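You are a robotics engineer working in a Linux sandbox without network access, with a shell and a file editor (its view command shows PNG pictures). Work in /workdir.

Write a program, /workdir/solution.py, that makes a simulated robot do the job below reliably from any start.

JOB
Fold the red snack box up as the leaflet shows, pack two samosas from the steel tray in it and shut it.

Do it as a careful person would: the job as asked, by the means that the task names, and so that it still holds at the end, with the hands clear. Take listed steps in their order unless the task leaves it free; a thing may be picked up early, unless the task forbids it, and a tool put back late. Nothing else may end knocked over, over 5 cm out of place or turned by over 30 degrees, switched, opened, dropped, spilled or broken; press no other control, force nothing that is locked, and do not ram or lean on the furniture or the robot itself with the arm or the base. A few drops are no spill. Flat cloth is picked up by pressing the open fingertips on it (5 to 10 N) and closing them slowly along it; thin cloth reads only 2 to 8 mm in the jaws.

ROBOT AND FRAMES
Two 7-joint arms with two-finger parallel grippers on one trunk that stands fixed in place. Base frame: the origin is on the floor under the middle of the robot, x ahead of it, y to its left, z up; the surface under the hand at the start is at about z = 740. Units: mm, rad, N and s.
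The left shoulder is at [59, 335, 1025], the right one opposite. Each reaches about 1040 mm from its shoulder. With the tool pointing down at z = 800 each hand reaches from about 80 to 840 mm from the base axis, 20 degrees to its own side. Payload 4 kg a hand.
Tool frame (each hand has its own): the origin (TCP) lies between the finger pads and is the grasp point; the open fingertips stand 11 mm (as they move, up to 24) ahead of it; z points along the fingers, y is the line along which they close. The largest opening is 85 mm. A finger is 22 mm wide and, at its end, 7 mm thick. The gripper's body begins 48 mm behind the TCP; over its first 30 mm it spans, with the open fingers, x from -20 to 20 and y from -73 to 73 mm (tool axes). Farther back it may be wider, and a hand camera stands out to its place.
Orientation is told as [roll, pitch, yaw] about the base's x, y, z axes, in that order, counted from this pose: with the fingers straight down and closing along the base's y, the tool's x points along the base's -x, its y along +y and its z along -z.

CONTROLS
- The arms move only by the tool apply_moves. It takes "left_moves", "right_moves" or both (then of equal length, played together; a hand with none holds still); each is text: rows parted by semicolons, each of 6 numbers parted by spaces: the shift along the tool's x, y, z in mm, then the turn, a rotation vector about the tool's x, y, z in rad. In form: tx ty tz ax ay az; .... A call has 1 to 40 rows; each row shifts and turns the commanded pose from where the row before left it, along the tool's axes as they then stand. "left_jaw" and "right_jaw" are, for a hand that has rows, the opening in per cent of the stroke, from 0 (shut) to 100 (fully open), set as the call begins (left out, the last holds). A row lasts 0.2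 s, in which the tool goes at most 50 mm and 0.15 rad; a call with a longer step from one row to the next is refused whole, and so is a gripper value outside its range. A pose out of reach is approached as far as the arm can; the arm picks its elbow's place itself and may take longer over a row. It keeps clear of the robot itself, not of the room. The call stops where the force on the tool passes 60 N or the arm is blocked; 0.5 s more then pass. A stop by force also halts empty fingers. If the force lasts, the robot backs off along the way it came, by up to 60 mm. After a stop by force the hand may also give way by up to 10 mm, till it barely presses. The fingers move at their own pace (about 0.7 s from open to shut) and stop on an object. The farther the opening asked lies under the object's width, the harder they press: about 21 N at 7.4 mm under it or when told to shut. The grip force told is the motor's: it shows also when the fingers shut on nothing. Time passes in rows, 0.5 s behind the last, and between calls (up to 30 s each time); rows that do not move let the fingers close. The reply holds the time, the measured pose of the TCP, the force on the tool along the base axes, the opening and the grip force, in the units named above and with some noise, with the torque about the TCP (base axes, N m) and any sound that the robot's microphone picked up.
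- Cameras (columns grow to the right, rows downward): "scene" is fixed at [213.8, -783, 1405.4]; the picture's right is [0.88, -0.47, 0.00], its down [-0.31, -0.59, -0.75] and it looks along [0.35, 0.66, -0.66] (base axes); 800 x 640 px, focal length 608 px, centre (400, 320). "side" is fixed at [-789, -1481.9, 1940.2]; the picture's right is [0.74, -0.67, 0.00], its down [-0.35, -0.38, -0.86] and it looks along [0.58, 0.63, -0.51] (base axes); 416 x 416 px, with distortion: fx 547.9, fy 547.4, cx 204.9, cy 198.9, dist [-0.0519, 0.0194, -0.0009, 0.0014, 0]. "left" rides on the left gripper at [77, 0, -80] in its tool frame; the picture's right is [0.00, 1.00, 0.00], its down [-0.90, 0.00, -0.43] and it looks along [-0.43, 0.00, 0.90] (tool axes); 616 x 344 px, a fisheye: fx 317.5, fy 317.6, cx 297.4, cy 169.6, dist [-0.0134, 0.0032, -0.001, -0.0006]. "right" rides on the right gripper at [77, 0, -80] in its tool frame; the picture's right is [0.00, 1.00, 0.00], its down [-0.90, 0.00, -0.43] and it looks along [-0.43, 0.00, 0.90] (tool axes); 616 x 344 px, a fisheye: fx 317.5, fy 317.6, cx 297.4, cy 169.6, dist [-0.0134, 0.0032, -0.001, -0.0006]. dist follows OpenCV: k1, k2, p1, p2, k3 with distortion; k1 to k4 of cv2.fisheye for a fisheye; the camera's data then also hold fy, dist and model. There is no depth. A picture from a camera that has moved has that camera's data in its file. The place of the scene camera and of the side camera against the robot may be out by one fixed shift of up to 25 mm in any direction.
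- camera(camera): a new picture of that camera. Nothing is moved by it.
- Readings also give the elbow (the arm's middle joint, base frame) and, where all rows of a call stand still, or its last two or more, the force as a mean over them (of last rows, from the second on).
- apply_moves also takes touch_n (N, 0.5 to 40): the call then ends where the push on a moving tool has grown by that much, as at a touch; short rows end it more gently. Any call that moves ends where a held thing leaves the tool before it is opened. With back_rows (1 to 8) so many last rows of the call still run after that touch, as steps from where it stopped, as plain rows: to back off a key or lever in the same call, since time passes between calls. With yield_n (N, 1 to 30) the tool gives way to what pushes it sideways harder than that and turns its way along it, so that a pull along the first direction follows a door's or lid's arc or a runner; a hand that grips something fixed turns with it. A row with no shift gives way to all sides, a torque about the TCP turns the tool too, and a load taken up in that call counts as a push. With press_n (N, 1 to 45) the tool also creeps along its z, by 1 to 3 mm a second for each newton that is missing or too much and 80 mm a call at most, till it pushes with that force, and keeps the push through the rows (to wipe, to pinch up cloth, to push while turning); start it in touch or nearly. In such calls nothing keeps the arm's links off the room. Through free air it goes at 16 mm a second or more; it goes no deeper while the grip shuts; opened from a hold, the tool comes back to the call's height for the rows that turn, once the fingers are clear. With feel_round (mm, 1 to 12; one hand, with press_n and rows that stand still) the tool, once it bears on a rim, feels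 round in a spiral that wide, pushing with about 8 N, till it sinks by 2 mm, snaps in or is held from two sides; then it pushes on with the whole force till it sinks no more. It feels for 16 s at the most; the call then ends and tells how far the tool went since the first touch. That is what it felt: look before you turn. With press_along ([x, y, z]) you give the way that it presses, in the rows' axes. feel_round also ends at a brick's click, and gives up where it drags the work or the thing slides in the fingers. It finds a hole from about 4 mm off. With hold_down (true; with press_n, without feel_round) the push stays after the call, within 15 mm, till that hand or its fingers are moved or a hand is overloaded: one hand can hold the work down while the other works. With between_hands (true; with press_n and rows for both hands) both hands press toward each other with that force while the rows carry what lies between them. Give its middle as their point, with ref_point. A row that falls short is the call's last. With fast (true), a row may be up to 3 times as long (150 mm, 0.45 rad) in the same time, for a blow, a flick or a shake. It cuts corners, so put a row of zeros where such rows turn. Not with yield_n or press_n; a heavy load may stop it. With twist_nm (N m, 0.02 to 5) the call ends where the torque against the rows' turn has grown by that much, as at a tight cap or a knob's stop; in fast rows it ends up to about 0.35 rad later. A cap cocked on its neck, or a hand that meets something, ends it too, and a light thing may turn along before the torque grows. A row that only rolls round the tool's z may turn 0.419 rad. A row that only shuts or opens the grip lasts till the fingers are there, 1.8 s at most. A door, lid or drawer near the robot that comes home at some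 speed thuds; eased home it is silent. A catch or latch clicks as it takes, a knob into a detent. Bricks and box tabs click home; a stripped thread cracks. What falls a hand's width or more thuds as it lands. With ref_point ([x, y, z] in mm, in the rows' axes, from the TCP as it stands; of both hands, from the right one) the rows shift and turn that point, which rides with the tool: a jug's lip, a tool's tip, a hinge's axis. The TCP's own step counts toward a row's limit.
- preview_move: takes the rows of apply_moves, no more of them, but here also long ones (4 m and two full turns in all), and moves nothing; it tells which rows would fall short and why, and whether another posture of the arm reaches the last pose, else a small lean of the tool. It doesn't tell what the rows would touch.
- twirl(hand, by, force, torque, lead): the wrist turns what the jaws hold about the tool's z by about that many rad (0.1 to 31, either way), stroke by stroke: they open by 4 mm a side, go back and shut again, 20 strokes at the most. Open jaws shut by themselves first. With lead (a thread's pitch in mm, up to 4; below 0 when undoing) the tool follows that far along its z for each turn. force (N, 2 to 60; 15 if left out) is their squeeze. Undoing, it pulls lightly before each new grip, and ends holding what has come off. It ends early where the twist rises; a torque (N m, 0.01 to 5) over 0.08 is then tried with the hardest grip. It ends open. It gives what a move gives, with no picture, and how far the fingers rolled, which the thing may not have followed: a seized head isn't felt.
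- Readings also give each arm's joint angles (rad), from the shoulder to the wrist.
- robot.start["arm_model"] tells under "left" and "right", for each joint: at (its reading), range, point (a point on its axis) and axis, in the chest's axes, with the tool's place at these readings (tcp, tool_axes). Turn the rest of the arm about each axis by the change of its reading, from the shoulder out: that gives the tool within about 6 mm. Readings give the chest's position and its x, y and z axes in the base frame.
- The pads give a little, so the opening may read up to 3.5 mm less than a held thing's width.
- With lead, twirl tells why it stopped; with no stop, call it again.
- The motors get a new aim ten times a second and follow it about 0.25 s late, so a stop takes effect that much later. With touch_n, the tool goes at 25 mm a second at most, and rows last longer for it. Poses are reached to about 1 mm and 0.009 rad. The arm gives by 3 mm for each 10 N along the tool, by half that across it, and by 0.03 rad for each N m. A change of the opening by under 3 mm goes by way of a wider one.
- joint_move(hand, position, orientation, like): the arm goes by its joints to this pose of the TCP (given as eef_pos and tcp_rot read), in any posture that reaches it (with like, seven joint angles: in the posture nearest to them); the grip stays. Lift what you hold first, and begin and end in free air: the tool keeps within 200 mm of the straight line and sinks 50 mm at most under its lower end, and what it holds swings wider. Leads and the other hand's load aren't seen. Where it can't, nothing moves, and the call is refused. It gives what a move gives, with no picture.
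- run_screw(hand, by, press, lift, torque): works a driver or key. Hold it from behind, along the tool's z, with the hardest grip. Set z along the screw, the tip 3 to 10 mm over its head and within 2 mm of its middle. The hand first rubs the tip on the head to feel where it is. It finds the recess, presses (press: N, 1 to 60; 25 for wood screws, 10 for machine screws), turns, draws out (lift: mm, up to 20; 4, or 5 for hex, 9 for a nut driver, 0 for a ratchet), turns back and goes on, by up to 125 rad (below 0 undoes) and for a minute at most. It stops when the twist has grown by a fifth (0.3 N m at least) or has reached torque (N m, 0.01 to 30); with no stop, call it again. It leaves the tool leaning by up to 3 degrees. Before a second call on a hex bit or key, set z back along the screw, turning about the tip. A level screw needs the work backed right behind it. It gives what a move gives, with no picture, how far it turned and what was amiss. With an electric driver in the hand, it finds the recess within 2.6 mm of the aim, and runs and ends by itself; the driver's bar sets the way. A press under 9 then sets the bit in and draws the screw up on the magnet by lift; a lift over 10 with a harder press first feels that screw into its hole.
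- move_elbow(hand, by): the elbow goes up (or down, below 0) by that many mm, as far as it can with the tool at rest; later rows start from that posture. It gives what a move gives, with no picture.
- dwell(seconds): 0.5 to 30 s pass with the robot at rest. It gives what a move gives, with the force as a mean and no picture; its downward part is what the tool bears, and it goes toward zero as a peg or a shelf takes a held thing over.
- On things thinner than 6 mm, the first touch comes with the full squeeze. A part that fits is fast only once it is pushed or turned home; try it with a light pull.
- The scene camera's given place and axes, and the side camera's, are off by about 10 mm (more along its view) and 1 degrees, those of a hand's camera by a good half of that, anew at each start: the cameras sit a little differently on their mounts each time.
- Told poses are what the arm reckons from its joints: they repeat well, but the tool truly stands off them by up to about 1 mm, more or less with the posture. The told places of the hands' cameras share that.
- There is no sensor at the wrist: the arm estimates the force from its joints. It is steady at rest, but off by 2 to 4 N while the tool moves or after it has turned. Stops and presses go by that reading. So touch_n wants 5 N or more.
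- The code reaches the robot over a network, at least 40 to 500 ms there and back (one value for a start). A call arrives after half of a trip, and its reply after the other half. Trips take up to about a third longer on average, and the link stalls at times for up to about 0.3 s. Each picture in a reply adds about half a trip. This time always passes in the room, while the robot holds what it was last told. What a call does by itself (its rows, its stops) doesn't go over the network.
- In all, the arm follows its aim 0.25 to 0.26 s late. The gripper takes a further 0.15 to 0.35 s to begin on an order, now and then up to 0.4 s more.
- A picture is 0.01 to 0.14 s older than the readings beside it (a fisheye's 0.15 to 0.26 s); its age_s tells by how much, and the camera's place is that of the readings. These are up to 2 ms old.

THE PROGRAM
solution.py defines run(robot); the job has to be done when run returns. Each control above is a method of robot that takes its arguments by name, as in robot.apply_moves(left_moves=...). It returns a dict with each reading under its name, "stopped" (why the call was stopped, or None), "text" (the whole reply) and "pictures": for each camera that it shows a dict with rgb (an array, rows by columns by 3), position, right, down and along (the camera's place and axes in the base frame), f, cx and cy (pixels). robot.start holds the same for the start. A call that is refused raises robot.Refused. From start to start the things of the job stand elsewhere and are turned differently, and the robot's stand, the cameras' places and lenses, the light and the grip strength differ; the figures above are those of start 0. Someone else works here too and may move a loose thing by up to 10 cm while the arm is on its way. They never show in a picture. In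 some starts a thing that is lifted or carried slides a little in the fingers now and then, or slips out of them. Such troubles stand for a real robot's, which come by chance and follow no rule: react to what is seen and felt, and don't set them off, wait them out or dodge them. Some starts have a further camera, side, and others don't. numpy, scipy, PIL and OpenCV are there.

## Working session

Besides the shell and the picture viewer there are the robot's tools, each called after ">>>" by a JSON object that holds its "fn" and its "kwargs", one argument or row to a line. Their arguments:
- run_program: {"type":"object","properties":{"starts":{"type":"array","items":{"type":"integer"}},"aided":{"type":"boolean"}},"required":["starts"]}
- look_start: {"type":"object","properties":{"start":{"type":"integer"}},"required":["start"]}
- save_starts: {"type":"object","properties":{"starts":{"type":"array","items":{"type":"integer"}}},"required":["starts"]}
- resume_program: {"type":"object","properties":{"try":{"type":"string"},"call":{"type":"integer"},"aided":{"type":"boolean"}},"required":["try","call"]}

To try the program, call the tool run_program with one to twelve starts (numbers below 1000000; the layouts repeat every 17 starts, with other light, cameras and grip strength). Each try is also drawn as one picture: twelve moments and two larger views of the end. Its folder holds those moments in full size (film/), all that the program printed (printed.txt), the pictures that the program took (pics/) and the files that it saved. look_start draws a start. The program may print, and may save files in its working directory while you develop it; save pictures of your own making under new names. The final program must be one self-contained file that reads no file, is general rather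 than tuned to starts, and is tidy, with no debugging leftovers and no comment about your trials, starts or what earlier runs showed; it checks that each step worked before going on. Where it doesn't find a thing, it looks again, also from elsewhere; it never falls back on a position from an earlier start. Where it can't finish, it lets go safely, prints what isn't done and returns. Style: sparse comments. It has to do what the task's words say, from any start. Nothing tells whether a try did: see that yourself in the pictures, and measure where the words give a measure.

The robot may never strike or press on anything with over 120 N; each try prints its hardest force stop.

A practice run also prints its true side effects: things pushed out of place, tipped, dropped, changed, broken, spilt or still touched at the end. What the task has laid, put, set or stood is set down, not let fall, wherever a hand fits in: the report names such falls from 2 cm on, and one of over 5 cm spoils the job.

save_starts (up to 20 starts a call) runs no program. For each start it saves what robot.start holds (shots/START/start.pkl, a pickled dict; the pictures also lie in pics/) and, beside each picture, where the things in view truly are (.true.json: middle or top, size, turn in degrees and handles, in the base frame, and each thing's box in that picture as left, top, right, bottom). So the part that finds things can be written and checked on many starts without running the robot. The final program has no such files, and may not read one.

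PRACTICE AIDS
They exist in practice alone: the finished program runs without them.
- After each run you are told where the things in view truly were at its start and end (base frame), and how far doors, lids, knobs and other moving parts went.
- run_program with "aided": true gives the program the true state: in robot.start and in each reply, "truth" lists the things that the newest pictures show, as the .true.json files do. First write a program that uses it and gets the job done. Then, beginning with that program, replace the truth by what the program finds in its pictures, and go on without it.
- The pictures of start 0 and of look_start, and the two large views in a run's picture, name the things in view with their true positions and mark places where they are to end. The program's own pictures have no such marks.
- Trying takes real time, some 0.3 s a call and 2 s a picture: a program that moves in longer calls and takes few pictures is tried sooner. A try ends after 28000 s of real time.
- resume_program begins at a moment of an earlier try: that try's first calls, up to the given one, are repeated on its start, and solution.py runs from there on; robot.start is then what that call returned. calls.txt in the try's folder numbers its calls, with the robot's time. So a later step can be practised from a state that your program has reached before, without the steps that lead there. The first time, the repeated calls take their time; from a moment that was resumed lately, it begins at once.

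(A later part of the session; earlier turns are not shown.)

View /workdir/pics/o.png

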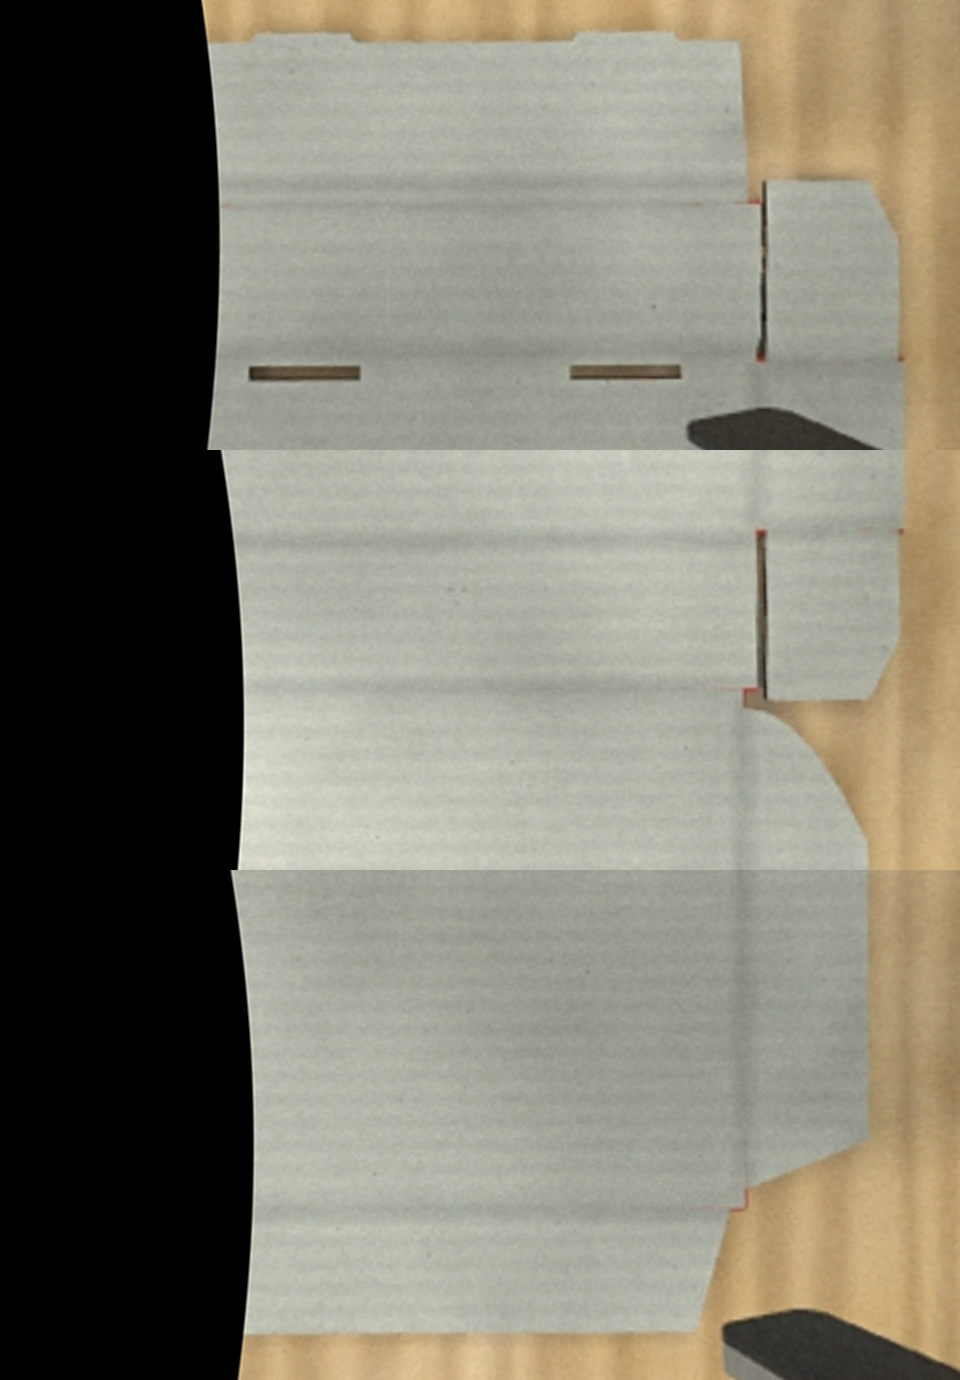

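View /workdir/pics/g.png

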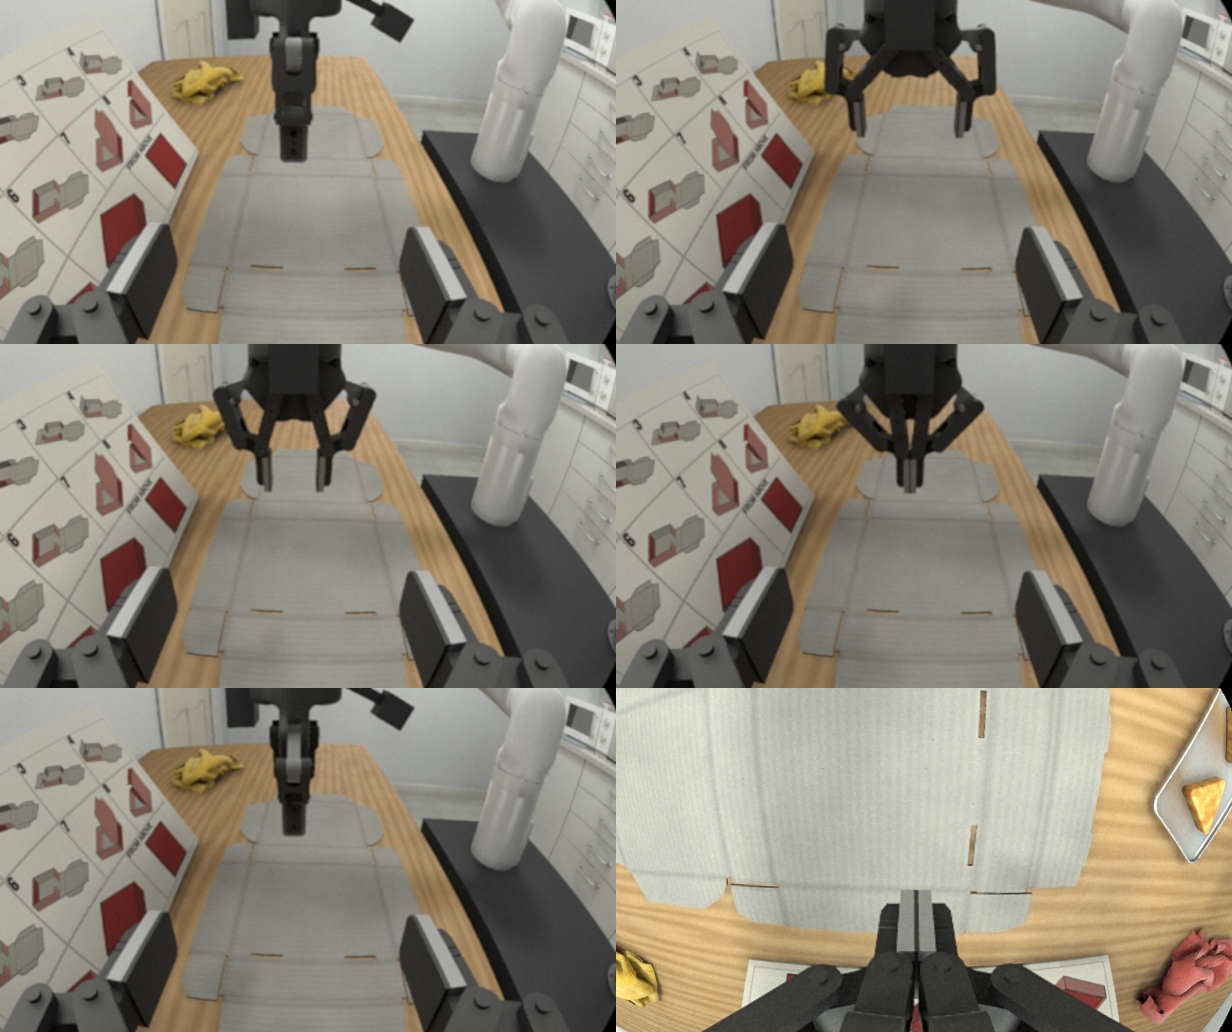

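```bash
cd /workdir && cat > dev/base.py <<'EOF'
import numpy as np, cv2, json, pickle, os
from scipy.spatial.transform import Rotation as Rot
np.set_printoptions(precision=1, suppress=True, linewidth=200)
R0 = np.diag([-1.0, 1.0, -1.0])
def rpy2R(r): return Rot.from_euler('xyz', r).as_matrix() @ R0
def R2rpy(R): return Rot.from_matrix(R @ R0).as_euler('xyz')
D = np.pi/180
def Rx(a): return Rot.from_rotvec([a*D,0,0]).as_matrix()
def Ry(a): return Rot.from_rotvec([0,a*D,0]).as_matrix()
def Rz(a): return Rot.from_rotvec([0,0,a*D]).as_matrix()
L,Rr='left','right'
SHORT={'left side':'Sf','right side':'Sn','left front ear':'Eff','right front ear':'Efn','left back ear':'Ebf','right back ear':'Ebn','front wall':'F','wall top':'T','inner wall':'I','back wall':'B','lid':'Lid','left lid wing':'Wf','right lid wing':'Wn','lid flap':'Tk'}
GEO={'back wall':(0,-91.6),'front wall':(0,91.6),'left side':(96.5,0),'right side':(-96.5,0)}
def tipz(opening):
    return float(np.interp(opening,[0,15,30,45,60,75,85],[24.2,24.2,23.4,21.7,18.9,14.7,11]))

class Bot:
    def __init__(s, robot):
        s.r = robot; s.last = robot.start; s.truth=robot.start.get('truth',[])
        if 'left_eef_pos' not in s.last: s.last=robot.dwell(seconds=0.5)
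        s.cmd = {h: s.meas(h) for h in (L,Rr)}
        s.o=np.array([0,0,740.]); s.B=np.eye(3); s.n=0
    def frame(s,x,y,th): s.o=np.array([x,y,740.]); s.B=Rz(th)
    def true_frame(s):
        T={t['name'][14:]:t for t in s.truth if 'snack' in t['name']}
        if '' not in T: return None
        A=[(0,0)]+[GEO[k] for k in GEO if k in T]; P=[T['']['centre'][:2]]+[T[k]['pivot'][:2] for k in GEO if k in T]
        A=np.array(A,float);P=np.array(P,float); a=A-A.mean(0);p=P-P.mean(0)
        th=np.arctan2((a[:,0]*p[:,1]-a[:,1]*p[:,0]).sum(),(a*p).sum())/D if len(A)>2 else T['']['yaw']%360-180
        c=P.mean(0)-Rz(th)[:2,:2]@A.mean(0)
        return c[0],c[1],th
    def state(s):
        T={t['name'][14:]:t for t in s.truth if 'snack' in t['name']}
        f=s.true_frame()
        out=' '.join('%s=%d'%(v,round(T[k]['now'])) for k,v in SHORT.items() if k in T and abs(T[k]['now'])>0.5)
        if f:
            q=s.B.T@(np.array([f[0],f[1],740])-s.o)
            out+=' | box %.1f %.1f %.1f z%d t%s'%(q[0],q[1],f[2]-np.arctan2(s.B[1,0],s.B[0,0])/D,T['']['centre'][2]-741,T['']['tilt'])
        return out
    def meas(s, h):
        return np.array(s.last[h+'_eef_pos'], float), rpy2R(s.last[h+'_tcp_rot'])
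    def force(s,h): return s.B.T@np.array(s.last[h+'_contact_force'])
    def pose(s,p,R,tip=(0,0,24.2)):
        R=s.B@R@R0
        return s.o+s.B@np.array(p,float)-R@np.array(tip,float), R
    def where(s,h,tip=(0,0,24.2)):
        p,R=s.meas(h); return s.B.T@(p+R@np.array(tip,float)-s.o)
    def log(s,tag,h=None,tip=(0,0,24.2)):
        x='' if h is None else '%s p%s F%s o%.1f'%(h[0],s.where(h,tip),s.force(h),s.last[h+'_opening'])
        print('#%d'%s.n,tag,x,s.state())
    def take(s,r):
        s.n+=1
        if 'truth' in r: s.truth=r['truth']
        if 'left_eef_pos' in r: s.last=r
        for line in r['text'].split('\n'):
            if not line.startswith(('t:','left_','right_','chest','left joints','right joints','taken')): print('   >>',line[:200])
        return r
    def cam(s,*cs):
        for c in cs: r=s.take(s.r.camera(camera=c))
        return r['pictures'][c]
    def dwell(s,t=0.5): return s.take(s.r.dwell(seconds=t))
    def count(s,a,b,step,turn):
        w=Rot.from_matrix(a[1].T@b[1]).as_rotvec()
        return max(1,int(np.ceil(max(np.linalg.norm(b[0]-a[0])/step,np.linalg.norm(w)/turn))))
    def rows(s, a, b, n):
        (p,R),(q,S)=a,b
        w=Rot.from_matrix(R.T@S).as_rotvec()
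        return [(p+(q-p)*k/n, R@Rot.from_rotvec(w*k/n).as_matrix()) for k in range(1,n+1)]
    def text(s, a, path):
        out=[]
        for b in path:
            t=a[1].T@(b[0]-a[0]); w=Rot.from_matrix(a[1].T@b[1]).as_rotvec()
            out.append('%.3f %.3f %.3f %.5f %.5f %.5f'%(*t,*w)); a=b
        return '; '.join(out)
    def go(s, left=None, right=None, step=40, turn=0.14, **kw):
        W={h:(w if isinstance(w,list) else [w]) for h,w in ((L,left),(Rr,right)) if w is not None}
        m=max(len(w) for w in W.values())
        W={h:[s.cmd[h]]+w+[w[-1]]*(m-len(w)) for h,w in W.items()}
        path={h:[] for h in W}
        for i in range(m):
            n=max(s.count(w[i],w[i+1],step,turn) for w in W.values())
            for h,w in W.items(): path[h]+=s.rows(w[i],w[i+1],n)
        N=len(path[h])
        for k in range(0,N,40):
            s.take(s.r.apply_moves(**{h+'_moves':s.text(s.cmd[h],path[h][k:k+40]) for h in W},**kw))
            for h in W: s.cmd[h]=path[h][k:k+40][-1]
            if s.last['stopped'] or 'press_n' in kw:
                for h in W: s.cmd[h]=s.meas(h)
            if s.last['stopped']: break
        return s.last
    def mv(s,h,w,**kw):
        if 'jaw' in kw: kw[h+'_jaw']=kw.pop('jaw')
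        return s.go(**{h:w},**kw)
    def jaw(s,h,j,n=1): return s.mv(h,[s.cmd[h]]*n,jaw=j)
    def shift(s,h,d,**kw): return s.mv(h,(s.cmd[h][0]+s.B@np.array(d,float),s.cmd[h][1]),**kw)
EOF
cat > dev/t1.py <<'EOF'
def run(robot):
    b=Bot(robot); b.frame(404,-207.6,-1.6)
    RL=Rx(-20); I=np.eye(3)
    b.go(left=b.pose((50,60,100),RL),right=b.pose((-165,-40,100),I),left_jaw=0,right_jaw=0)
    b.go(left=b.pose((50,60,15),RL),right=b.pose((-165,-40,10),I))
    b.log('above',L); b.log('above',Rr)
    b.shift(L,(0,0,-20),step=2,touch_n=6); b.log('touch',L)
    b.mv(L,[b.cmd[L]]*5,press_n=15,hold_down=True); b.log('hold',L)
    b.shift(Rr,(0,0,-20),step=1,touch_n=6); b.log('touch',Rr)
    b.dwell(); b.log('dwell',Rr)
    b.jaw(Rr,0,3); b.log('still',Rr)
    for k in range(6):
        b.shift(Rr,(0,0,0.4)); b.log('up',Rr)
        if b.force(Rr)[2]<1.5: break
    for k in range(14):
        b.shift(Rr,(1,0,0)); b.log('in',Rr)
        if b.force(Rr)[0]<-5: break
    b.cam('scene','left'); b.log('',L)
    p0=b.B.T@(b.cmd[Rr][0]-b.o)-[0,0,24.2]
    for a in range(4,61,4):
        b.mv(Rr,b.pose(p0+[49*(1-np.cos(a*D)),0,49*np.sin(a*D)],I),step=1); b.log('arc %d'%a,Rr)
    b.cam('scene','left'); b.log('',L)
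    b.shift(Rr,(-50,0,0),step=5); b.log('off',Rr)
    b.dwell(5); b.cam('scene'); b.log('5s')
EOF
cat dev/base.py dev/t1.py > solution.py
```

```text
(no output)
```

>>> {"fn": "run_program", "kwargs": {
  "starts": [12],
  "aided": true
}}

```text
start 12: the program ran to its end; ended at 65 s after 44 calls; force stops 0; side effects: snack box is still touched; picture: runs/005_start12/film.png
truly, at the start (base frame, mm): red snack box middle [404.0, -208.0, 741.0], turned 178.0 degrees; samosa middle [395.0, 133.0, 753.0], turned 48.0 degrees; red snack box inside top [404.0, -209.0, 743.0], turned 178.0 degrees; samosa middle [327.0, 180.0, 753.0], turned -112.0 degrees; steel tray middle [361.0, 155.0, 745.0], turned -124.0 degrees; red snack box back wall middle [401.0, -324.0, 741.0], turned to -0.0 degrees (shut 90.0, open 0.0); red baby t-shirt middle [673.0, 267.0, 760.0], its own corners (two of the hem, then the upper outer ends) [[629.0, 288.0, 741.0], [661.0, 285.0, 742.0], [611.0, 298.0, 743.0], [704.0, 213.0, 741.0]], the middle of its top edge [680.0, 336.0, 742.0], 28% lying open; red snack box left back ear middle [522.0, -327.0, 741.0], turned to 0.0 degrees (shut 90.0, open 0.0); red snack box left side middle [525.0, -211.0, 741.0], turned to 0.0 degrees (shut 90.0, open 0.0); red snack box inner wall middle [409.0, -36.0, 741.0], turned to 0.0 degrees (shut 90.0, open 0.0); red snack box left front ear middle [528.0, -94.0, 741.0], turned to -0.0 degrees (shut 90.0, open 0.0); red snack box lid middle [398.0, -435.0, 741.0], turned to 0.0 degrees (shut 90.0, open 0.0); red snack box wall top middle [408.0, -64.0, 741.0], turned to -0.0 degrees (shut 90.0, open 0.0); red snack box left lid wing middle [509.0, -441.0, 741.0], turned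 to 0.0 degrees (shut 90.0, open 0.0); red snack box right back ear middle [280.0, -320.0, 741.0], turned to 0.0 degrees (shut 90.0, open 0.0); leaflet middle [694.0, -152.0, 873.0], turned -90.0 degrees
truly, at the end (base frame, mm): red snack box middle [405.0, -210.0, 741.0], turned 178.0 degrees; samosa middle [395.0, 133.0, 753.0], turned 48.0 degrees; red snack box inside top [405.0, -212.0, 743.0], turned 178.0 degrees; samosa middle [327.0, 180.0, 753.0], turned -112.0 degrees; red snack box front wall middle [408.0, -94.0, 741.0], turned to 0.0 degrees (shut 90.0, open 0.0); red snack box left front ear middle [529.0, -96.0, 742.0], turned to 0.0 degrees (shut 90.0, open 0.0); red snack box left side middle [526.0, -214.0, 741.0], turned to 0.0 degrees (shut 90.0, open 0.0); red snack box wall top middle [409.0, -66.0, 742.0], turned to -0.0 degrees (shut 90.0, open 0.0); red snack box inner wall middle [410.0, -38.0, 742.0], turned to -0.0 degrees (shut 90.0, open 0.0); red snack box right side middle [284.0, -206.0, 741.0], turned to 0.0 degrees (shut 90.0, open 0.0); red snack box right back ear middle [280.0, -322.0, 742.0], turned to 0.0 degrees (shut 90.0, open 0.0); red snack box right front ear middle [287.0, -89.0, 741.0], turned to 0.0 degrees (shut 90.0, open 0.0); red snack box back wall middle [401.0, -326.0, 741.0], turned to 0.0 degrees (shut 90.0, open 0.0); red snack box left back ear middle [522.0, -329.0, 742.0], turned to 0.0 degrees (shut 90.0, open 0.0); leaflet middle [694.0, -152.0, 873.0], turned -90.0 degrees; red snack box right lid wing middle [287.0, -437.0, 742.0], turned to -0.0 degrees (shut 90.0, open 0.0)
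truly, parts that move: red snack box back wall turns from 90 (shut) to 0 (open) degrees: -0 at the start, -0 to -0 on the way, 0 at the end; red snack box left back ear turns from 90 (shut) to 0 (open) degrees: 0 at the start, 0 to 0 on the way, 0 at the end; red snack box left side turns from 90 (shut) to 0 (open) degrees: 0 at the start, 0 to 0 on the way, 0 at the end; red snack box inner wall turns from 90 (shut) to 0 (open) degrees: 0 at the start, 0 to 0 on the way, -0 at the end; red snack box left front ear turns from 90 (shut) to 0 (open) degrees: -0 at the start, -0 to -0 on the way, 0 at the end; red snack box lid turns from 90 (shut) to 0 (open) degrees: 0 at the start, 0 to 0 on the way, 0 at the end; red snack box wall top turns from 90 (shut) to 0 (open) degrees: -0 at the start, -0 to -0 on the way, -0 at the end; red snack box left lid wing turns from 90 (shut) to 0 (open) degrees: 0 at the start, 0 to 0 on the way, 0 at the end
0  | box 0.6 -1.6 -0.1 z0 t0
#12 in r p[-157.2  -39.    63.8] F[ 0.2 -1.2  0.6] o0.0  | box 0.6 -1.6 -0.1 z0 t0
#13 in r p[-156.8  -38.2   63.8] F[-0.1 -1.1  0.5] o0.0  | box 0.6 -1.6 -0.1 z0 t0
#14 in r p[-155.2  -38.7   63.9] F[-0.7 -0.8  0.9] o0.0  | box 0.6 -1.6 -0.1 z0 t0
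#15 in r p[-155.3  -38.7   63.9] F[-0.8 -0.5  0.8] o0.0  | box 0.6 -1.6 -0.1 z0 t0
#16 in r p[-154.1  -38.8   64. ] F[-1.2 -1.2  0.9] o0.0  | box 0.6 -1.6 -0.1 z0 t0
#17 in r p[-152.8  -38.3   63.4] F[-1.5 -1.3  0.7] o0.0  | box 0.7 -1.8 0.1 z0 t0
#18 in r p[-151.2  -38.2   63.6] F[-1.4 -1.9  0.2] o0.0  | box 0.7 -1.8 0.1 z0 t0
#19 in r p[-150.4  -38.3   63.8] F[-1.1 -2.   0.4] o0.0  | box 0.7 -1.8 0.1 z0 t0
#20 in r p[-150.5  -38.4   63.7] F[-1.  -2.1  0.4] o0.0  | box 0.7 -1.8 0.1 z0 t0
#21 in r p[-149.   -38.4   64. ] F[-1.1 -1.7  0.3] o0.0  | box 0.7 -1.8 0.1 z0 t0
#22 in r p[-147.7  -38.5   63.9] F[-1.1 -1.7  0.6] o0.0  | box 0.7 -1.8 0.1 z0 t0
#24  l p[51.3 49.6  2.6] F[-1.3  3.4 14.8] o0.0  | box 0.7 -1.8 0.1 z0 t0
#25 arc 4 r p[-148.1  -38.7   66.7] F[-1.4 -1.1  0.5] o0.0  | box 0.7 -1.8 0.1 z0 t0
#26 arc 8 r p[-147.1  -38.9   70. ] F[-0.8 -1.1 -0.1] o0.0  | box 0.7 -1.8 0.1 z0 t0
#27 arc 12 r p[-146.9  -38.7   73.5] F[-0.6 -1.1 -0.6] o0.0  | box 0.7 -2.0 0.1 z0 t0
#28 arc 16 r p[-146.3  -38.6   76.7] F[-0.1 -0.7 -0.9] o0.0  | box 0.7 -2.0 0.1 z0 t0
#29 arc 20 r p[-145.   -38.4   80.4] F[-0.8 -0.6 -0.8] o0.0  | box 0.7 -2.0 0.1 z0 t0
#30 arc 24 r p[-143.5  -38.5   83.2] F[-0.7 -0.3 -1.3] o0.0  | box 0.7 -2.0 0.1 z0 t0
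#31 arc 28 r p[-142.1  -38.8   86.5] F[-0.7 -0.6 -0.9] o0.0  | box 0.7 -2.0 0.1 z0 t0
#32 arc 32 r p[-139.9  -37.8   89.1] F[-0.4  0.2 -0.8] o0.0  | box 0.7 -2.2 -0.1 z0 t0
#33 arc 36 r p[-138.5  -38.7   92.2] F[-0.6  0.6 -0.4] o0.0  | box 0.7 -2.2 -0.1 z0 t0
#34 arc 40 r p[-136.3  -38.3   93.9] F[-0.9  0.6 -0.3] o0.0  | box 0.7 -2.2 -0.1 z0 t0
#35 arc 44 r p[-134.2  -38.5   97.2] F[-1.  -0.2  0.9] o0.0  | box 0.7 -2.2 -0.1 z0 t0
#36 arc 48 r p[-131.3  -38.5   99.2] F[-0.9 -0.8  1.4] o0.0  | box 0.7 -2.2 -0.1 z0 t0
#37 arc 52 r p[-128.9  -38.3  101.4] F[-0.3 -0.3  1. ] o0.0  | box 0.7 -2.2 -0.1 z0 t0
#38 arc 56 r p[-126.1  -38.4  103.1] F[-0.1 -0.2  1.8] o0.0  | box 0.7 -2.2 -0.1 z0 t0
#39 arc 60 r p[-123.   -38.6  105.7] F[-1.  -0.   2.1] o0.0  | box 0.7 -2.2 -0.1 z0 t0
#41  l p[51.5 48.8  2.6] F[-0.9  2.3 15.4] o0.0  | box 0.7 -2.2 -0.1 z0 t0
#42 off r p[-172.6  -38.6  106.6] F[-0.9  0.4  1.6] o0.0  | box 0.7 -2.2 -0.1 z0 t0
#44 5s   | box 0.7 -2.2 -0.1 z0 t0
```

```bash
cd /workdir; head -20 runs/005_start12/printed.txt; cat > dev/sheet.py <<'EOF'
import sys,glob,cv2,numpy as np,os
# usage: sheet.py run pattern cols scale [first last] [crop x0 y0 x1 y1]
run=sorted(glob.glob('/workdir/runs/%s*'%sys.argv[1]))[-1]
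fs=sorted(glob.glob(run+'/'+sys.argv[2])); cols=int(sys.argv[3]); sc=float(sys.argv[4])
if len(sys.argv)>5: fs=eval('[fs[i] for i in %s]'%sys.argv[5]) if ':' not in sys.argv[5] else eval('fs%s'%sys.argv[5])
ims=[]
for f in fs:
    im=cv2.imread(f)
    if len(sys.argv)>6:
        x0,y0,x1,y1=map(int,sys.argv[6:10]); im=im[y0:y1,x0:x1]
    im=cv2.resize(im,None,fx=sc,fy=sc,interpolation=cv2.INTER_AREA if sc<1 else cv2.INTER_CUBIC)
    cv2.putText(im,os.path.basename(f)[:-4],(4,16),0,0.5,(0,0,255),1); ims.append(im)
H=max(i.shape[0] for i in ims); W=max(i.shape[1] for i in ims)
ims=[cv2.copyMakeBorder(i,0,H-i.shape[0],0,W-i.shape[1],0) for i in ims]
while len(ims)%cols: ims.append(ims[0]*0)
cv2.imwrite('/workdir/pics/s.png',np.vstack([np.hstack(ims[i:i+cols]) for i in range(0,len(ims),cols)]))
print(run,len(fs))
EOF
python3 dev/sheet.py 005 'pics/*scene.png' 2 0.7 '[1:3]'
```

```text
   >> right hand out of reach, approached as far as the arm can: row 2 (row 2: joint 4 at its end (1 is at the shoulder); short by 31.0 mm and 0.0 rad)
#2 above l p[49.8 59.2 44.1] F[-0.4  0.2  0.3] o0.0  | box -0.4 -0.0 0.1 z0 t0
#2 above r p[-163.9  -39.3   71.2] F[-0.1  0.1 -1.6] o0.0  | box -0.4 -0.0 0.1 z0 t0
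#3 touch l p[50.1 59.9 23.3] F[ 0.  -1.4  0.8] o0.0  | box -0.4 -0.0 0.1 z0 t0
#4 hold l p[49.9 52.   3.4] F[ 1.1 -1.1  2.6] o0.0  | box -0.4 -0.0 0.1 z0 t0
   >> right hand out of reach, approached as far as the arm can: row 10 (row 10: joint 4 at its end (1 is at the shoulder); short by 3.0 mm and 0.0 rad)
#5 touch r p[-162.   -38.3   63.1] F[ 0.  -1.   1.2] o0.0  | box 0.4 -1.4 -0.1 z0 t0
#6 dwell r p[-161.8  -38.5   63.1] F[-0.2 -0.7  1.1] o0.0  | box 0.4 -1.6 -0.1 z0 t0
#7 still r p[-161.8  -38.5   63.1] F[-0.1 -0.7  1.2] o0.0  | box 0.4 -1.6 -0.1 z0 t0
#8 up r p[-161.8  -38.5   63.1] F[-0.1 -0.6  1.2] o0.0  | box 0.4 -1.6 -0.1 z0 t0
#9 in r p[-160.4  -38.7   63.3] F[ 0.  -0.9  1.1] o0.0  | box 0.4 -1.6 -0.1 z0 t0
#10 in r p[-159.3  -38.7   63.5] F[ 0.5 -0.6  0.7] o0.0  | box 0.4 -1.6 -0.1 z0 t0
#11 in r p[-158.6  -38.6   63.6] F[ 0.4 -0.8  0.8] o0.0  | box 0.6 -1.6 -0.1 z0 t0
#12 in r p[-157.2  -39.    63.8] F[ 0.2 -1.2  0.6] o0.0  | box 0.6 -1.6 -0.1 z0 t0
#13 in r p[-156.8  -38.2   63.8] F[-0.1 -1.1  0.5] o0.0  | box 0.6 -1.6 -0.1 z0 t0
#14 in r p[-155.2  -38.7   63.9] F[-0.7 -0.8  0.9] o0.0  | box 0.6 -1.6 -0.1 z0 t0
#15 in r p[-155.3  -38.7   63.9] F[-0.8 -0.5  0.8] o0.0  | box 0.6 -1.6 -0.1 z0 t0
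#16 in r p[-154.1  -38.8   64. ] F[-1.2 -1.2  0.9] o0.0  | box 0.6 -1.6 -0.1 z0 t0
#17 in r p[-152.8  -38.3   63.4] F[-1.5 -1.3  0.7] o0.0  | box 0.7 -1.8 0.1 z0 t0
#18 in r p[-151.2  -38.2   63.6] F[-1.4 -1.9  0.2] o0.0  | box 0.7 -1.8 0.1 z0 t0
/workdir/runs/005_start12 2
```

View /workdir/pics/s.png

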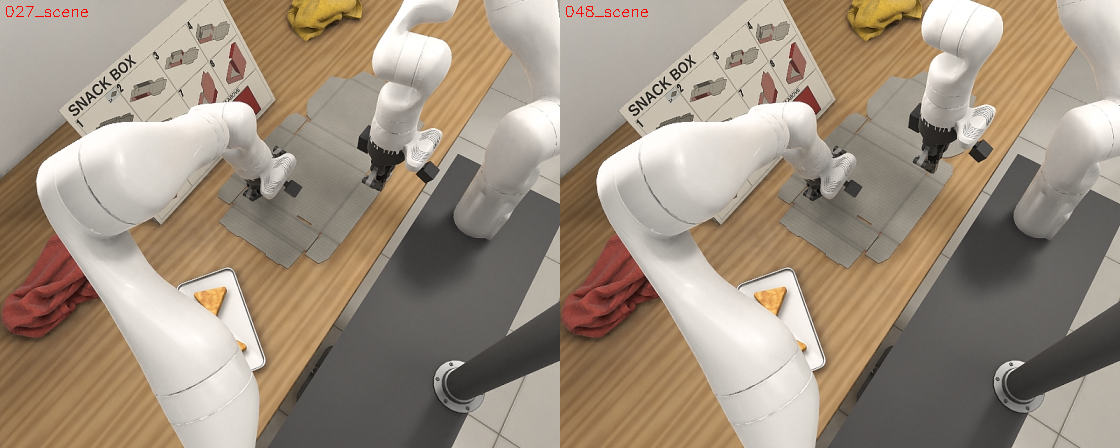

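```bash
cd /workdir && python3 - <<'EOF'
s=open('dev/base.py').read()
s=s.replace("if s.last['stopped'] or 'press_n' in kw:","if s.last['stopped'] or 'press_n' in kw or 'out of reach' in s.last['text']:")
s=s.replace("    def jaw(s,h,j,n=1)","""    def hold(s,h,f=15):
        s.shift(h,(0,0,-30),step=3,touch_n=5)
        d=s.cmd[h][1].T@np.array([0,0,-1.])
        return s.mv(h,[s.cmd[h]]*8,press_n=f,hold_down=True,press_along=[float(x) for x in d])
    def jaw(s,h,j,n=1)""")
s+='''
def run(robot):
    try: main(robot)
    finally: print('.'*3000)
'''
open('dev/base.py','w').write(s)
s=open('dev/t1.py').read()
s=s.replace('def run(','def main(').replace('404,-207.6,-1.6','411.4,-45.6,1.8')
s=s.replace("""    b.shift(L,(0,0,-20),step=2,touch_n=6); b.log('touch',L)
    b.mv(L,[b.cmd[L]]*5,press_n=15,hold_down=True); b.log('hold',L)
""","""    b.hold(L); b.log('hold',L)
""")
open('dev/t1.py','w').write(s)
EOF
sed -i "s/finally: print('.'\*3000)/finally: pass/" dev/base.py
cat dev/base.py dev/t1.py > solution.py
```

```text
(no output)
```

>>> {"fn": "run_program", "kwargs": {
  "starts": [14],
  "aided": true
}}

```text
start 14: the program ran to its end; ended at 53 s after 42 calls; force stops 0; side effects: snack box is still touched; picture: runs/006_start14/film.png
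truly, at the start (base frame, mm): red snack box middle [411.0, -46.0, 741.0], turned -178.0 degrees; samosa middle [455.0, 287.0, 753.0], turned -8.0 degrees; red snack box inside top [411.0, -48.0, 743.0], turned -178.0 degrees; samosa middle [484.0, 365.0, 753.0], turned 152.0 degrees; steel tray middle [471.0, 327.0, 745.0], turned -20.0 degrees; red snack box left back ear middle [536.0, -157.0, 741.0], turned to 0.0 degrees (shut 90.0, open 0.0); red baby t-shirt middle [723.0, 417.0, 760.0], its own corners (two of the hem, then the upper outer ends) [[679.0, 438.0, 741.0], [711.0, 435.0, 742.0], [661.0, 448.0, 743.0], [754.0, 363.0, 741.0]], the middle of its top edge [730.0, 486.0, 742.0], 28% lying open; red snack box left side middle [533.0, -42.0, 741.0], turned to 0.0 degrees (shut 90.0, open 0.0); leaflet middle [742.0, -67.0, 873.0], turned -87.0 degrees; red snack box back wall middle [415.0, -162.0, 741.0], turned to -0.0 degrees (shut 90.0, open 0.0); red snack box left lid wing middle [530.0, -273.0, 741.0], turned to 0.0 degrees (shut 90.0, open 0.0); red snack box lid middle [419.0, -273.0, 741.0], turned to 0.0 degrees (shut 90.0, open 0.0); red snack box left front ear middle [528.0, 76.0, 741.0], turned to -0.0 degrees (shut 90.0, open 0.0); red snack box right back ear middle [294.0, -165.0, 741.0], turned to 0.0 degrees (shut 90.0, open 0.0); red snack box front wall middle [408.0, 70.0, 741.0], turned to -0.0 degrees (shut 90.0, open 0.0); red snack box inner wall middle [406.0, 126.0, 741.0], turned to 0.0 degrees (shut 90.0, open 0.0)
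truly, at the end (base frame, mm): red snack box middle [412.0, -47.0, 741.0], turned -178.0 degrees; samosa middle [455.0, 287.0, 753.0], turned -8.0 degrees; red snack box inside top [413.0, -49.0, 743.0], turned -178.0 degrees; samosa middle [484.0, 365.0, 753.0], turned 152.0 degrees; red snack box front wall middle [408.0, 69.0, 741.0], turned to 0.0 degrees (shut 90.0, open 0.0); red snack box left front ear middle [529.0, 75.0, 742.0], turned to 0.0 degrees (shut 90.0, open 0.0); red snack box wall top middle [407.0, 97.0, 742.0], turned to -0.0 degrees (shut 90.0, open 0.0); red snack box right side middle [291.0, -51.0, 742.0], turned to 1.1 degrees (shut 90.0, open 0.0); red snack box left side middle [534.0, -43.0, 741.0], turned to 0.0 degrees (shut 90.0, open 0.0); red snack box inner wall middle [406.0, 125.0, 742.0], turned to -0.0 degrees (shut 90.0, open 0.0); red snack box right back ear middle [296.0, -167.0, 742.0], turned to -0.0 degrees (shut 90.0, open 0.0); red snack box right front ear middle [287.0, 66.0, 742.0], turned to 0.0 degrees (shut 90.0, open 0.0); red snack box back wall middle [417.0, -163.0, 741.0], turned to 0.0 degrees (shut 90.0, open 0.0); red snack box left back ear middle [537.0, -158.0, 742.0], turned to 0.0 degrees (shut 90.0, open 0.0); red snack box right lid wing middle [310.0, -281.0, 742.0], turned to -0.0 degrees (shut 90.0, open 0.0); red snack box lid middle [421.0, -274.0, 742.0], turned to -0.0 degrees (shut 90.0, open 0.0)
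truly, parts that move: red snack box left back ear turns from 90 (shut) to 0 (open) degrees: 0 at the start, 0 to 0 on the way, 0 at the end; red snack box left side turns from 90 (shut) to 0 (open) degrees: 0 at the start, 0 to 0 on the way, 0 at the end; red snack box back wall turns from 90 (shut) to 0 (open) degrees: -0 at the start, -0 to -0 on the way, 0 at the end; red snack box left lid wing turns from 90 (shut) to 0 (open) degrees: 0 at the start, 0 to 0 on the way, 0 at the end; red snack box lid turns from 90 (shut) to 0 (open) degrees: 0 at the start, 0 to 0 on the way, -0 at the end; red snack box left front ear turns from 90 (shut) to 0 (open) degrees: -0 at the start, -0 to -0 on the way, 0 at the end; red snack box right back ear turns from 90 (shut) to 0 (open) degrees: 0 at the start, 0 to 0 on the way, -0 at the end; red snack box front wall turns from 90 (shut) to 0 (open) degrees: -0 at the start, -0 to -0 on the way, 0 at the end
 0.3] F[-1.1 -1.5  1.8] o0.0  | box 0.4 -0.6 0.0 z0 t0
#11 in r p[-163.2  -40.1    0.7] F[-0.9 -1.2  1.6] o0.0  | box 0.4 -0.6 0.0 z0 t0
#12 in r p[-162.4  -40.1    0.7] F[-1.3 -1.3  1.9] o0.0  | box 0.4 -0.6 0.0 z0 t0
#13 in r p[-161.6  -39.1    0.9] F[-0.5 -2.3  1.8] o0.0  | box 0.4 -0.6 0.0 z0 t0
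#14 in r p[-160.6  -39.5    0.8] F[-0.8 -1.9  1.1] o0.0  | box 0.4 -0.6 0.0 z0 t0
#15 in r p[-159.7  -39.6    0.9] F[-1.5 -1.1  1. ] o0.0  | box 0.4 -0.6 0.0 z0 t0
#16 in r p[-158.4  -39.6    0.5] F[-2.  -1.   0.1] o0.0  | box 0.4 -0.6 0.0 z0 t0
#17 in r p[-157.5  -40.     0.8] F[-1.7 -0.9  0.1] o0.0  | box 0.4 -0.6 0.0 z0 t0
#18 in r p[-156.6  -40.1    0.8] F[-2.2 -1.5  0.8] o0.0  | box 0.4 -0.6 0.0 z0 t0
#19 in r p[-156.2  -40.1    0.8] F[-3.9 -2.2  1.5] o0.0  | box 0.4 -0.6 0.0 z0 t0
#20 in r p[-155.8  -40.2    0.7] F[-5.8 -1.   1.5] o0.0  | box 0.4 -0.8 0.2 z0 t0
#22  l p[51.1 59.6  2.8] F[-2.   3.8 15.9] o0.0  | box 0.4 -0.8 0.2 z0 t0
#23 arc 4 r p[-155.7  -40.3    2.5] F[-5.1 -2.8 -2.1] o0.0 Sn=2 | box 0.6 -0.8 0.2 z0 t0
#24 arc 8 r p[-153.7  -39.5    7.6] F[-1.7 -1.2 -0.3] o0.0 Sn=1 | box 1.0 -1.0 0.3 z0 t0
#25 arc 12 r p[-153.4  -39.9    9.7] F[-1.1 -0.8  0.5] o0.0 Sn=1 | box 1.0 -1.0 0.3 z0 t0
#26 arc 16 r p[-152.6  -40.    13.5] F[-2.2 -1.6 -0.7] o0.0 Sn=1 | box 1.0 -1.0 0.3 z0 t0
#27 arc 20 r p[-151.1  -39.9   16.6] F[-2.6 -1.3  0.2] o0.0 Sn=1 | box 1.0 -1.0 0.3 z0 t0
#28 arc 24 r p[-150.4  -39.9   20.2] F[-2.4 -1.6  1.2] o0.0 Sn=1 | box 1.0 -1.0 0.3 z0 t0
#29 arc 28 r p[-148.7  -39.7   22.9] F[-2.1 -2.4  1.4] o0.0 Sn=1 | box 1.0 -1.0 0.3 z0 t0
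#30 arc 32 r p[-146.8  -40.2   26.2] F[-2.4 -0.6  0.7] o0.0 Sn=1 | box 1.0 -1.0 0.3 z0 t0
#31 arc 36 r p[-144.8  -40.2   28.8] F[-1.9 -0.4  2. ] o0.0 Sn=1 | box 1.0 -1.0 0.3 z0 t0
#32 arc 40 r p[-142.9  -39.6   31.7] F[-1.6 -2.4 -0.3] o0.0 Sn=1 | box 1.0 -1.0 0.3 z0 t0
#33 arc 44 r p[-140.7  -39.8   34. ] F[-0.7 -1.8  0.3] o0.0 Sn=1 | box 1.0 -1.0 0.3 z0 t0
#34 arc 48 r p[-138.1  -39.8   36.8] F[-1.5 -0.8  0.3] o0.0 Sn=1 | box 1.0 -1.0 0.3 z0 t0
#35 arc 52 r p[-135.2  -39.7   38.9] F[-0.7 -1.6  2. ] o0.0 Sn=1 | box 1.0 -1.0 0.3 z0 t0
#36 arc 56 r p[-132.3  -40.    40.8] F[-1.3 -2.3  1. ] o0.0 Sn=1 | box 1.0 -1.0 0.3 z0 t0
#37 arc 60 r p[-129.9  -40.1   42.4] F[-1.3 -0.7  1. ] o0.0 Sn=1 | box 1.0 -1.0 0.3 z0 t0
#39  l p[51.6 59.   3.1] F[-1.   2.8 15.3] o0.0 Sn=1 | box 1.0 -1.0 0.3 z0 t0
#40 off r p[-180.1  -40.    42.8] F[ 1.  -2.2  0.9] o0.0 Sn=1 | box 1.0 -1.0 0.3 z0 t0
#42 5s  Sn=1 | box 1.0 -1.0 0.3 z0 t0
```

```bash
cd /workdir; head -22 $(ls -d runs/* | tail -1)/printed.txt
```

```text
#2 above l p[49.8 60.2 15.5] F[0.9 0.8 0.4] o0.0  | box -0.2 -0.2 0.0 z0 t0
#2 above r p[-165.2  -39.8   10. ] F[1.9 1.3 0.8] o0.0  | box -0.2 -0.2 0.0 z0 t0
   >> stopped in row 7 (left hand): the force on the tool changed by as much as was asked; the commanded pose now lies on the row's line, as far along as the tool got
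#4 hold l p[50.7 60.   2.8] F[-3.2  4.3 14.6] o0.0  | box 0.4 -0.4 0.0 z0 t0
   >> stopped in row 13 (right hand): the force on the tool changed by as much as was asked; the commanded pose now lies on the row's line, as far along as the tool got
#5 touch r p[-165.5  -40.1   -0.3] F[ 0.7 -0.5  3. ] o0.0  | box 0.4 -0.6 0.0 z0 t0
#6 dwell r p[-165.4  -40.    -0.3] F[ 0.8 -0.4  2.8] o0.0  | box 0.4 -0.6 0.0 z0 t0
#7 still r p[-165.4  -39.9   -0.3] F[ 1.  -0.7  2.8] o0.0  | box 0.4 -0.6 0.0 z0 t0
#8 up r p[-165.4  -39.9   -0.3] F[ 0.9 -0.8  2.8] o0.0  | box 0.4 -0.6 0.0 z0 t0
#9 up r p[-165.4  -39.7    0.9] F[ 0.2 -1.5  1.2] o0.0  | box 0.4 -0.6 0.0 z0 t0
#10 in r p[-164.3  -40.2    0.3] F[-1.1 -1.5  1.8] o0.0  | box 0.4 -0.6 0.0 z0 t0
#11 in r p[-163.2  -40.1    0.7] F[-0.9 -1.2  1.6] o0.0  | box 0.4 -0.6 0.0 z0 t0
#12 in r p[-162.4  -40.1    0.7] F[-1.3 -1.3  1.9] o0.0  | box 0.4 -0.6 0.0 z0 t0
#13 in r p[-161.6  -39.1    0.9] F[-0.5 -2.3  1.8] o0.0  | box 0.4 -0.6 0.0 z0 t0
#14 in r p[-160.6  -39.5    0.8] F[-0.8 -1.9  1.1] o0.0  | box 0.4 -0.6 0.0 z0 t0
#15 in r p[-159.7  -39.6    0.9] F[-1.5 -1.1  1. ] o0.0  | box 0.4 -0.6 0.0 z0 t0
#16 in r p[-158.4  -39.6    0.5] F[-2.  -1.   0.1] o0.0  | box 0.4 -0.6 0.0 z0 t0
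#17 in r p[-157.5  -40.     0.8] F[-1.7 -0.9  0.1] o0.0  | box 0.4 -0.6 0.0 z0 t0
#18 in r p[-156.6  -40.1    0.8] F[-2.2 -1.5  0.8] o0.0  | box 0.4 -0.6 0.0 z0 t0
#19 in r p[-156.2  -40.1    0.8] F[-3.9 -2.2  1.5] o0.0  | box 0.4 -0.6 0.0 z0 t0
#20 in r p[-155.8  -40.2    0.7] F[-5.8 -1.   1.5] o0.0  | box 0.4 -0.8 0.2 z0 t0
#22  l p[51.1 59.6  2.8] F[-2.   3.8 15.9] o0.0  | box 0.4 -0.8 0.2 z0 t0
```

```bash
cd /workdir && python3 - <<'EOF'
s=open('dev/base.py').read()
s=s.replace("print('   >>',line[:200])","print('   >>',line[:70] if 'as much as was asked' in line else line[:250])")
s=s.replace("    def jaw(s,h,j,n=1)","""    def along(s,h,d): return [float(x) for x in s.cmd[h][1].T@s.B@np.array(d,float)]
    def rel(s,h,ds): return [(s.cmd[h][0]+s.B@np.array(d,float),s.cmd[h][1]) for d in ds]
    def jaw(s,h,j,n=1)""")
open('dev/base.py','w').write(s)
EOF
cat > dev/t1.py <<'EOF'
def main(robot):
    b=Bot(robot); b.frame(411.4,-45.6,1.8)
    RL=Rx(-25); I=np.eye(3)
    b.go(left=b.pose((50,0,100),RL),right=b.pose((-165,0,100),I),left_jaw=0,right_jaw=0)
    b.go(left=b.pose((50,0,15),RL),right=b.pose((-161,0,10),I))
    b.hold(L,35); b.log('hold',L)
    b.shift(Rr,(0,0,-20),step=1,touch_n=6); b.log('touch',Rr)
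    b.shift(Rr,(0,0,0.3))
    b.mv(Rr,b.rel(Rr,[(0,0,0)]*6),press_n=14,press_along=b.along(Rr,(1,0,0))); b.log('press',Rr)
    b.mv(Rr,b.rel(Rr,[(0,0,0)]*4+[(49*(1-np.cos(a*D)),0,49*np.sin(a*D)) for a in (2,4,7,10,13,16)]),press_n=14,press_along=b.along(Rr,(1,0,0))); b.log('lift',Rr)
    b.shift(Rr,(-8,0,0),step=5); b.log('off',Rr)
    b.dwell(3); b.log('3s',Rr)
    b.cam('scene','left')
    for x in (-160,-152,-145,-137,-130,-120,-110):
        b.mv(Rr,b.pose((x,0,3 if x<-140 else 15),I),step=4); b.log('push',Rr)
    b.mv(Rr,b.pose((-165,0,15),I),step=8); b.log('off',Rr)
    b.dwell(10); b.log('10s',Rr)
    b.cam('scene','left')
EOF
cat dev/base.py dev/t1.py > solution.py
```

```text
(no output)
```

>>> {"fn": "run_program", "kwargs": {
  "starts": [14],
  "aided": true
}}

```text
start 14: the program ran to its end; ended at 43 s after 23 calls; force stops 0; side effects: snack box is still touched; picture: runs/007_start14/film.png
truly, at the start (base frame, mm): red snack box middle [411.0, -46.0, 741.0], turned -178.0 degrees; samosa middle [455.0, 287.0, 753.0], turned -8.0 degrees; red snack box inside top [411.0, -48.0, 743.0], turned -178.0 degrees; samosa middle [484.0, 365.0, 753.0], turned 152.0 degrees; steel tray middle [471.0, 327.0, 745.0], turned -20.0 degrees; red snack box left back ear middle [536.0, -157.0, 741.0], turned to 0.0 degrees (shut 90.0, open 0.0); red baby t-shirt middle [723.0, 417.0, 760.0], its own corners (two of the hem, then the upper outer ends) [[679.0, 438.0, 741.0], [711.0, 435.0, 742.0], [661.0, 448.0, 743.0], [754.0, 363.0, 741.0]], the middle of its top edge [730.0, 486.0, 742.0], 28% lying open; red snack box left side middle [533.0, -42.0, 741.0], turned to 0.0 degrees (shut 90.0, open 0.0); leaflet middle [742.0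, -67.0, 873.0], turned -87.0 degrees; red snack box back wall middle [415.0, -162.0, 741.0], turned to -0.0 degrees (shut 90.0, open 0.0); red snack box left lid wing middle [530.0, -273.0, 741.0], turned to 0.0 degrees (shut 90.0, open 0.0); red snack box lid middle [419.0, -273.0, 741.0], turned to 0.0 degrees (shut 90.0, open 0.0); red snack box left front ear middle [528.0, 76.0, 741.0], turned to -0.0 degrees (shut 90.0, open 0.0); red snack box right back ear middle [294.0, -165.0, 741.0], turned to 0.0 degrees (shut 90.0, open 0.0); red snack box front wall middle [408.0, 70.0, 741.0], turned to -0.0 degrees (shut 90.0, open 0.0); red snack box inner wall middle [406.0, 126.0, 741.0], turned to 0.0 degrees (shut 90.0, open 0.0)
truly, at the end (base frame, mm): red snack box middle [417.0, -48.0, 741.0], turned -178.0 degrees; samosa middle [455.0, 287.0, 753.0], turned -8.0 degrees; red snack box inside top [417.0, -50.0, 743.0], turned -178.0 degrees; samosa middle [484.0, 365.0, 753.0], turned 152.0 degrees; red snack box right side middle [296.0, -52.0, 742.0], turned to 0.0 degrees (shut 90.0, open 0.0); red snack box left side middle [539.0, -44.0, 741.0], turned to 0.1 degrees (shut 90.0, open 0.0); red snack box front wall middle [414.0, 68.0, 742.0], turned to 0.0 degrees (shut 90.0, open 0.0); red snack box right front ear middle [293.0, 66.0, 742.0], turned to 0.0 degrees (shut 90.0, open 0.0); red snack box left front ear middle [535.0, 73.0, 742.0], turned to 0.0 degrees (shut 90.0, open 0.0); red snack box right back ear middle [300.0, -167.0, 742.0], turned to 0.1 degrees (shut 90.0, open 0.0); red snack box back wall middle [421.0, -164.0, 741.0], turned to 0.1 degrees (shut 90.0, open 0.0); red snack box wall top middle [413.0, 96.0, 742.0], turned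 to -0.0 degrees (shut 90.0, open 0.0); red snack box left back ear middle [542.0, -160.0, 742.0], turned to 0.1 degrees (shut 90.0, open 0.0); red snack box inner wall middle [412.0, 123.0, 742.0], turned to -0.0 degrees (shut 90.0, open 0.0); red snack box right lid wing middle [313.0, -282.0, 742.0], turned to -0.0 degrees (shut 90.0, open 0.0); red snack box lid middle [424.0, -275.0, 742.0], turned to -0.1 degrees (shut 90.0, open 0.0)
truly, parts that move: red snack box left back ear turns from 90 (shut) to 0 (open) degrees: 0 at the start, 0 to 0.1 on the way, 0.1 at the end; red snack box left side turns from 90 (shut) to 0 (open) degrees: 0 at the start, 0 to 0.1 on the way, 0.1 at the end; red snack box back wall turns from 90 (shut) to 0 (open) degrees: -0 at the start, -0 to 0.1 on the way, 0.1 at the end; red snack box left lid wing turns from 90 (shut) to 0 (open) degrees: 0 at the start, 0 to 0 on the way, 0 at the end; red snack box lid turns from 90 (shut) to 0 (open) degrees: 0 at the start, -0.1 to 0 on the way, -0.1 at the end; red snack box left front ear turns from 90 (shut) to 0 (open) degrees: -0 at the start, -0 to -0 on the way, 0 at the end; red snack box right back ear turns from 90 (shut) to 0 (open) degrees: 0 at the start, 0 to 0.1 on the way, 0.1 at the end; red snack box front wall turns from 90 (shut) to 0 (open) degrees: -0 at the start, -0 to -0 on the way, 0 at the end
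   >> stopped in row 6 (left hand): the force on the tool changed by as much
#4 hold l p[50.5 -0.   2.9] F[-8.4  8.8 35.9] o0.0  | box 0.4 -0.6 0.0 z0 t0
   >> stopped in row 12 (right hand): the force on the tool changed by as mu
#5 touch r p[-160.4    0.3   -0.4] F[2.1 0.2 4.5] o0.0  | box 0.4 -0.6 0.0 z0 t0
#7 press r p[-152.1   -1.1   -0.1] F[-12.1  -3.2   4.3] o0.0  | box 4.3 -1.7 0.0 z0 t0
#8 lift r p[-149.1   -1.6   10.9] F[-12.9  -1.5  -2. ] o0.0 Sn=13 | box 5.7 -2.4 0.0 z0 t0
#9 off r p[-149.1    0.5   13.6] F[ 2.5 -0.6 -0.5] o0.0  | box 5.9 -2.4 -0.1 z0 t0
#10 3s r p[-149.3    0.5   13.6] F[ 2.1 -0.1 -0.5] o0.0  | box 5.9 -2.4 -0.1 z0 t0
#13 push r p[-152.     1.5    5. ] F[1.7 0.3 0.1] o0.0  | box 5.9 -2.4 -0.1 z0 t0
#14 push r p[-144.1    1.4    5.3] F[ 1.2 -1.1 -0.6] o0.0  | box 5.9 -2.4 -0.1 z0 t0
#15 push r p[-136.7    1.4    5.1] F[-1.3 -1.8  0.9] o0.0  | box 5.9 -2.4 -0.1 z0 t0
#16 push r p[-128.9    1.9   17.6] F[0.3 0.7 1.3] o0.0  | box 5.9 -2.4 -0.1 z0 t0
#17 push r p[-122.3    1.7   18.2] F[-1.4 -0.2  1.3] o0.0  | box 5.9 -2.4 -0.1 z0 t0
#18 push r p[-112.4    2.    17.4] F[-0.9  0.2  0.9] o0.0  | box 5.9 -2.4 -0.1 z0 t0
#19 push r p[-102.6    1.4   18.5] F[ 0.3 -1.5  1.6] o0.0  | box 5.9 -2.4 -0.1 z0 t0
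#20 off r p[-158.     1.8   17.6] F[3.1 0.  3. ] o0.0  | box 5.9 -2.6 -0.1 z0 t0
#21 10s r p[-157.9    1.8   17.5] F[ 2.1 -0.1  2.7] o0.0  | box 5.9 -2.6 -0.1 z0 t0
```

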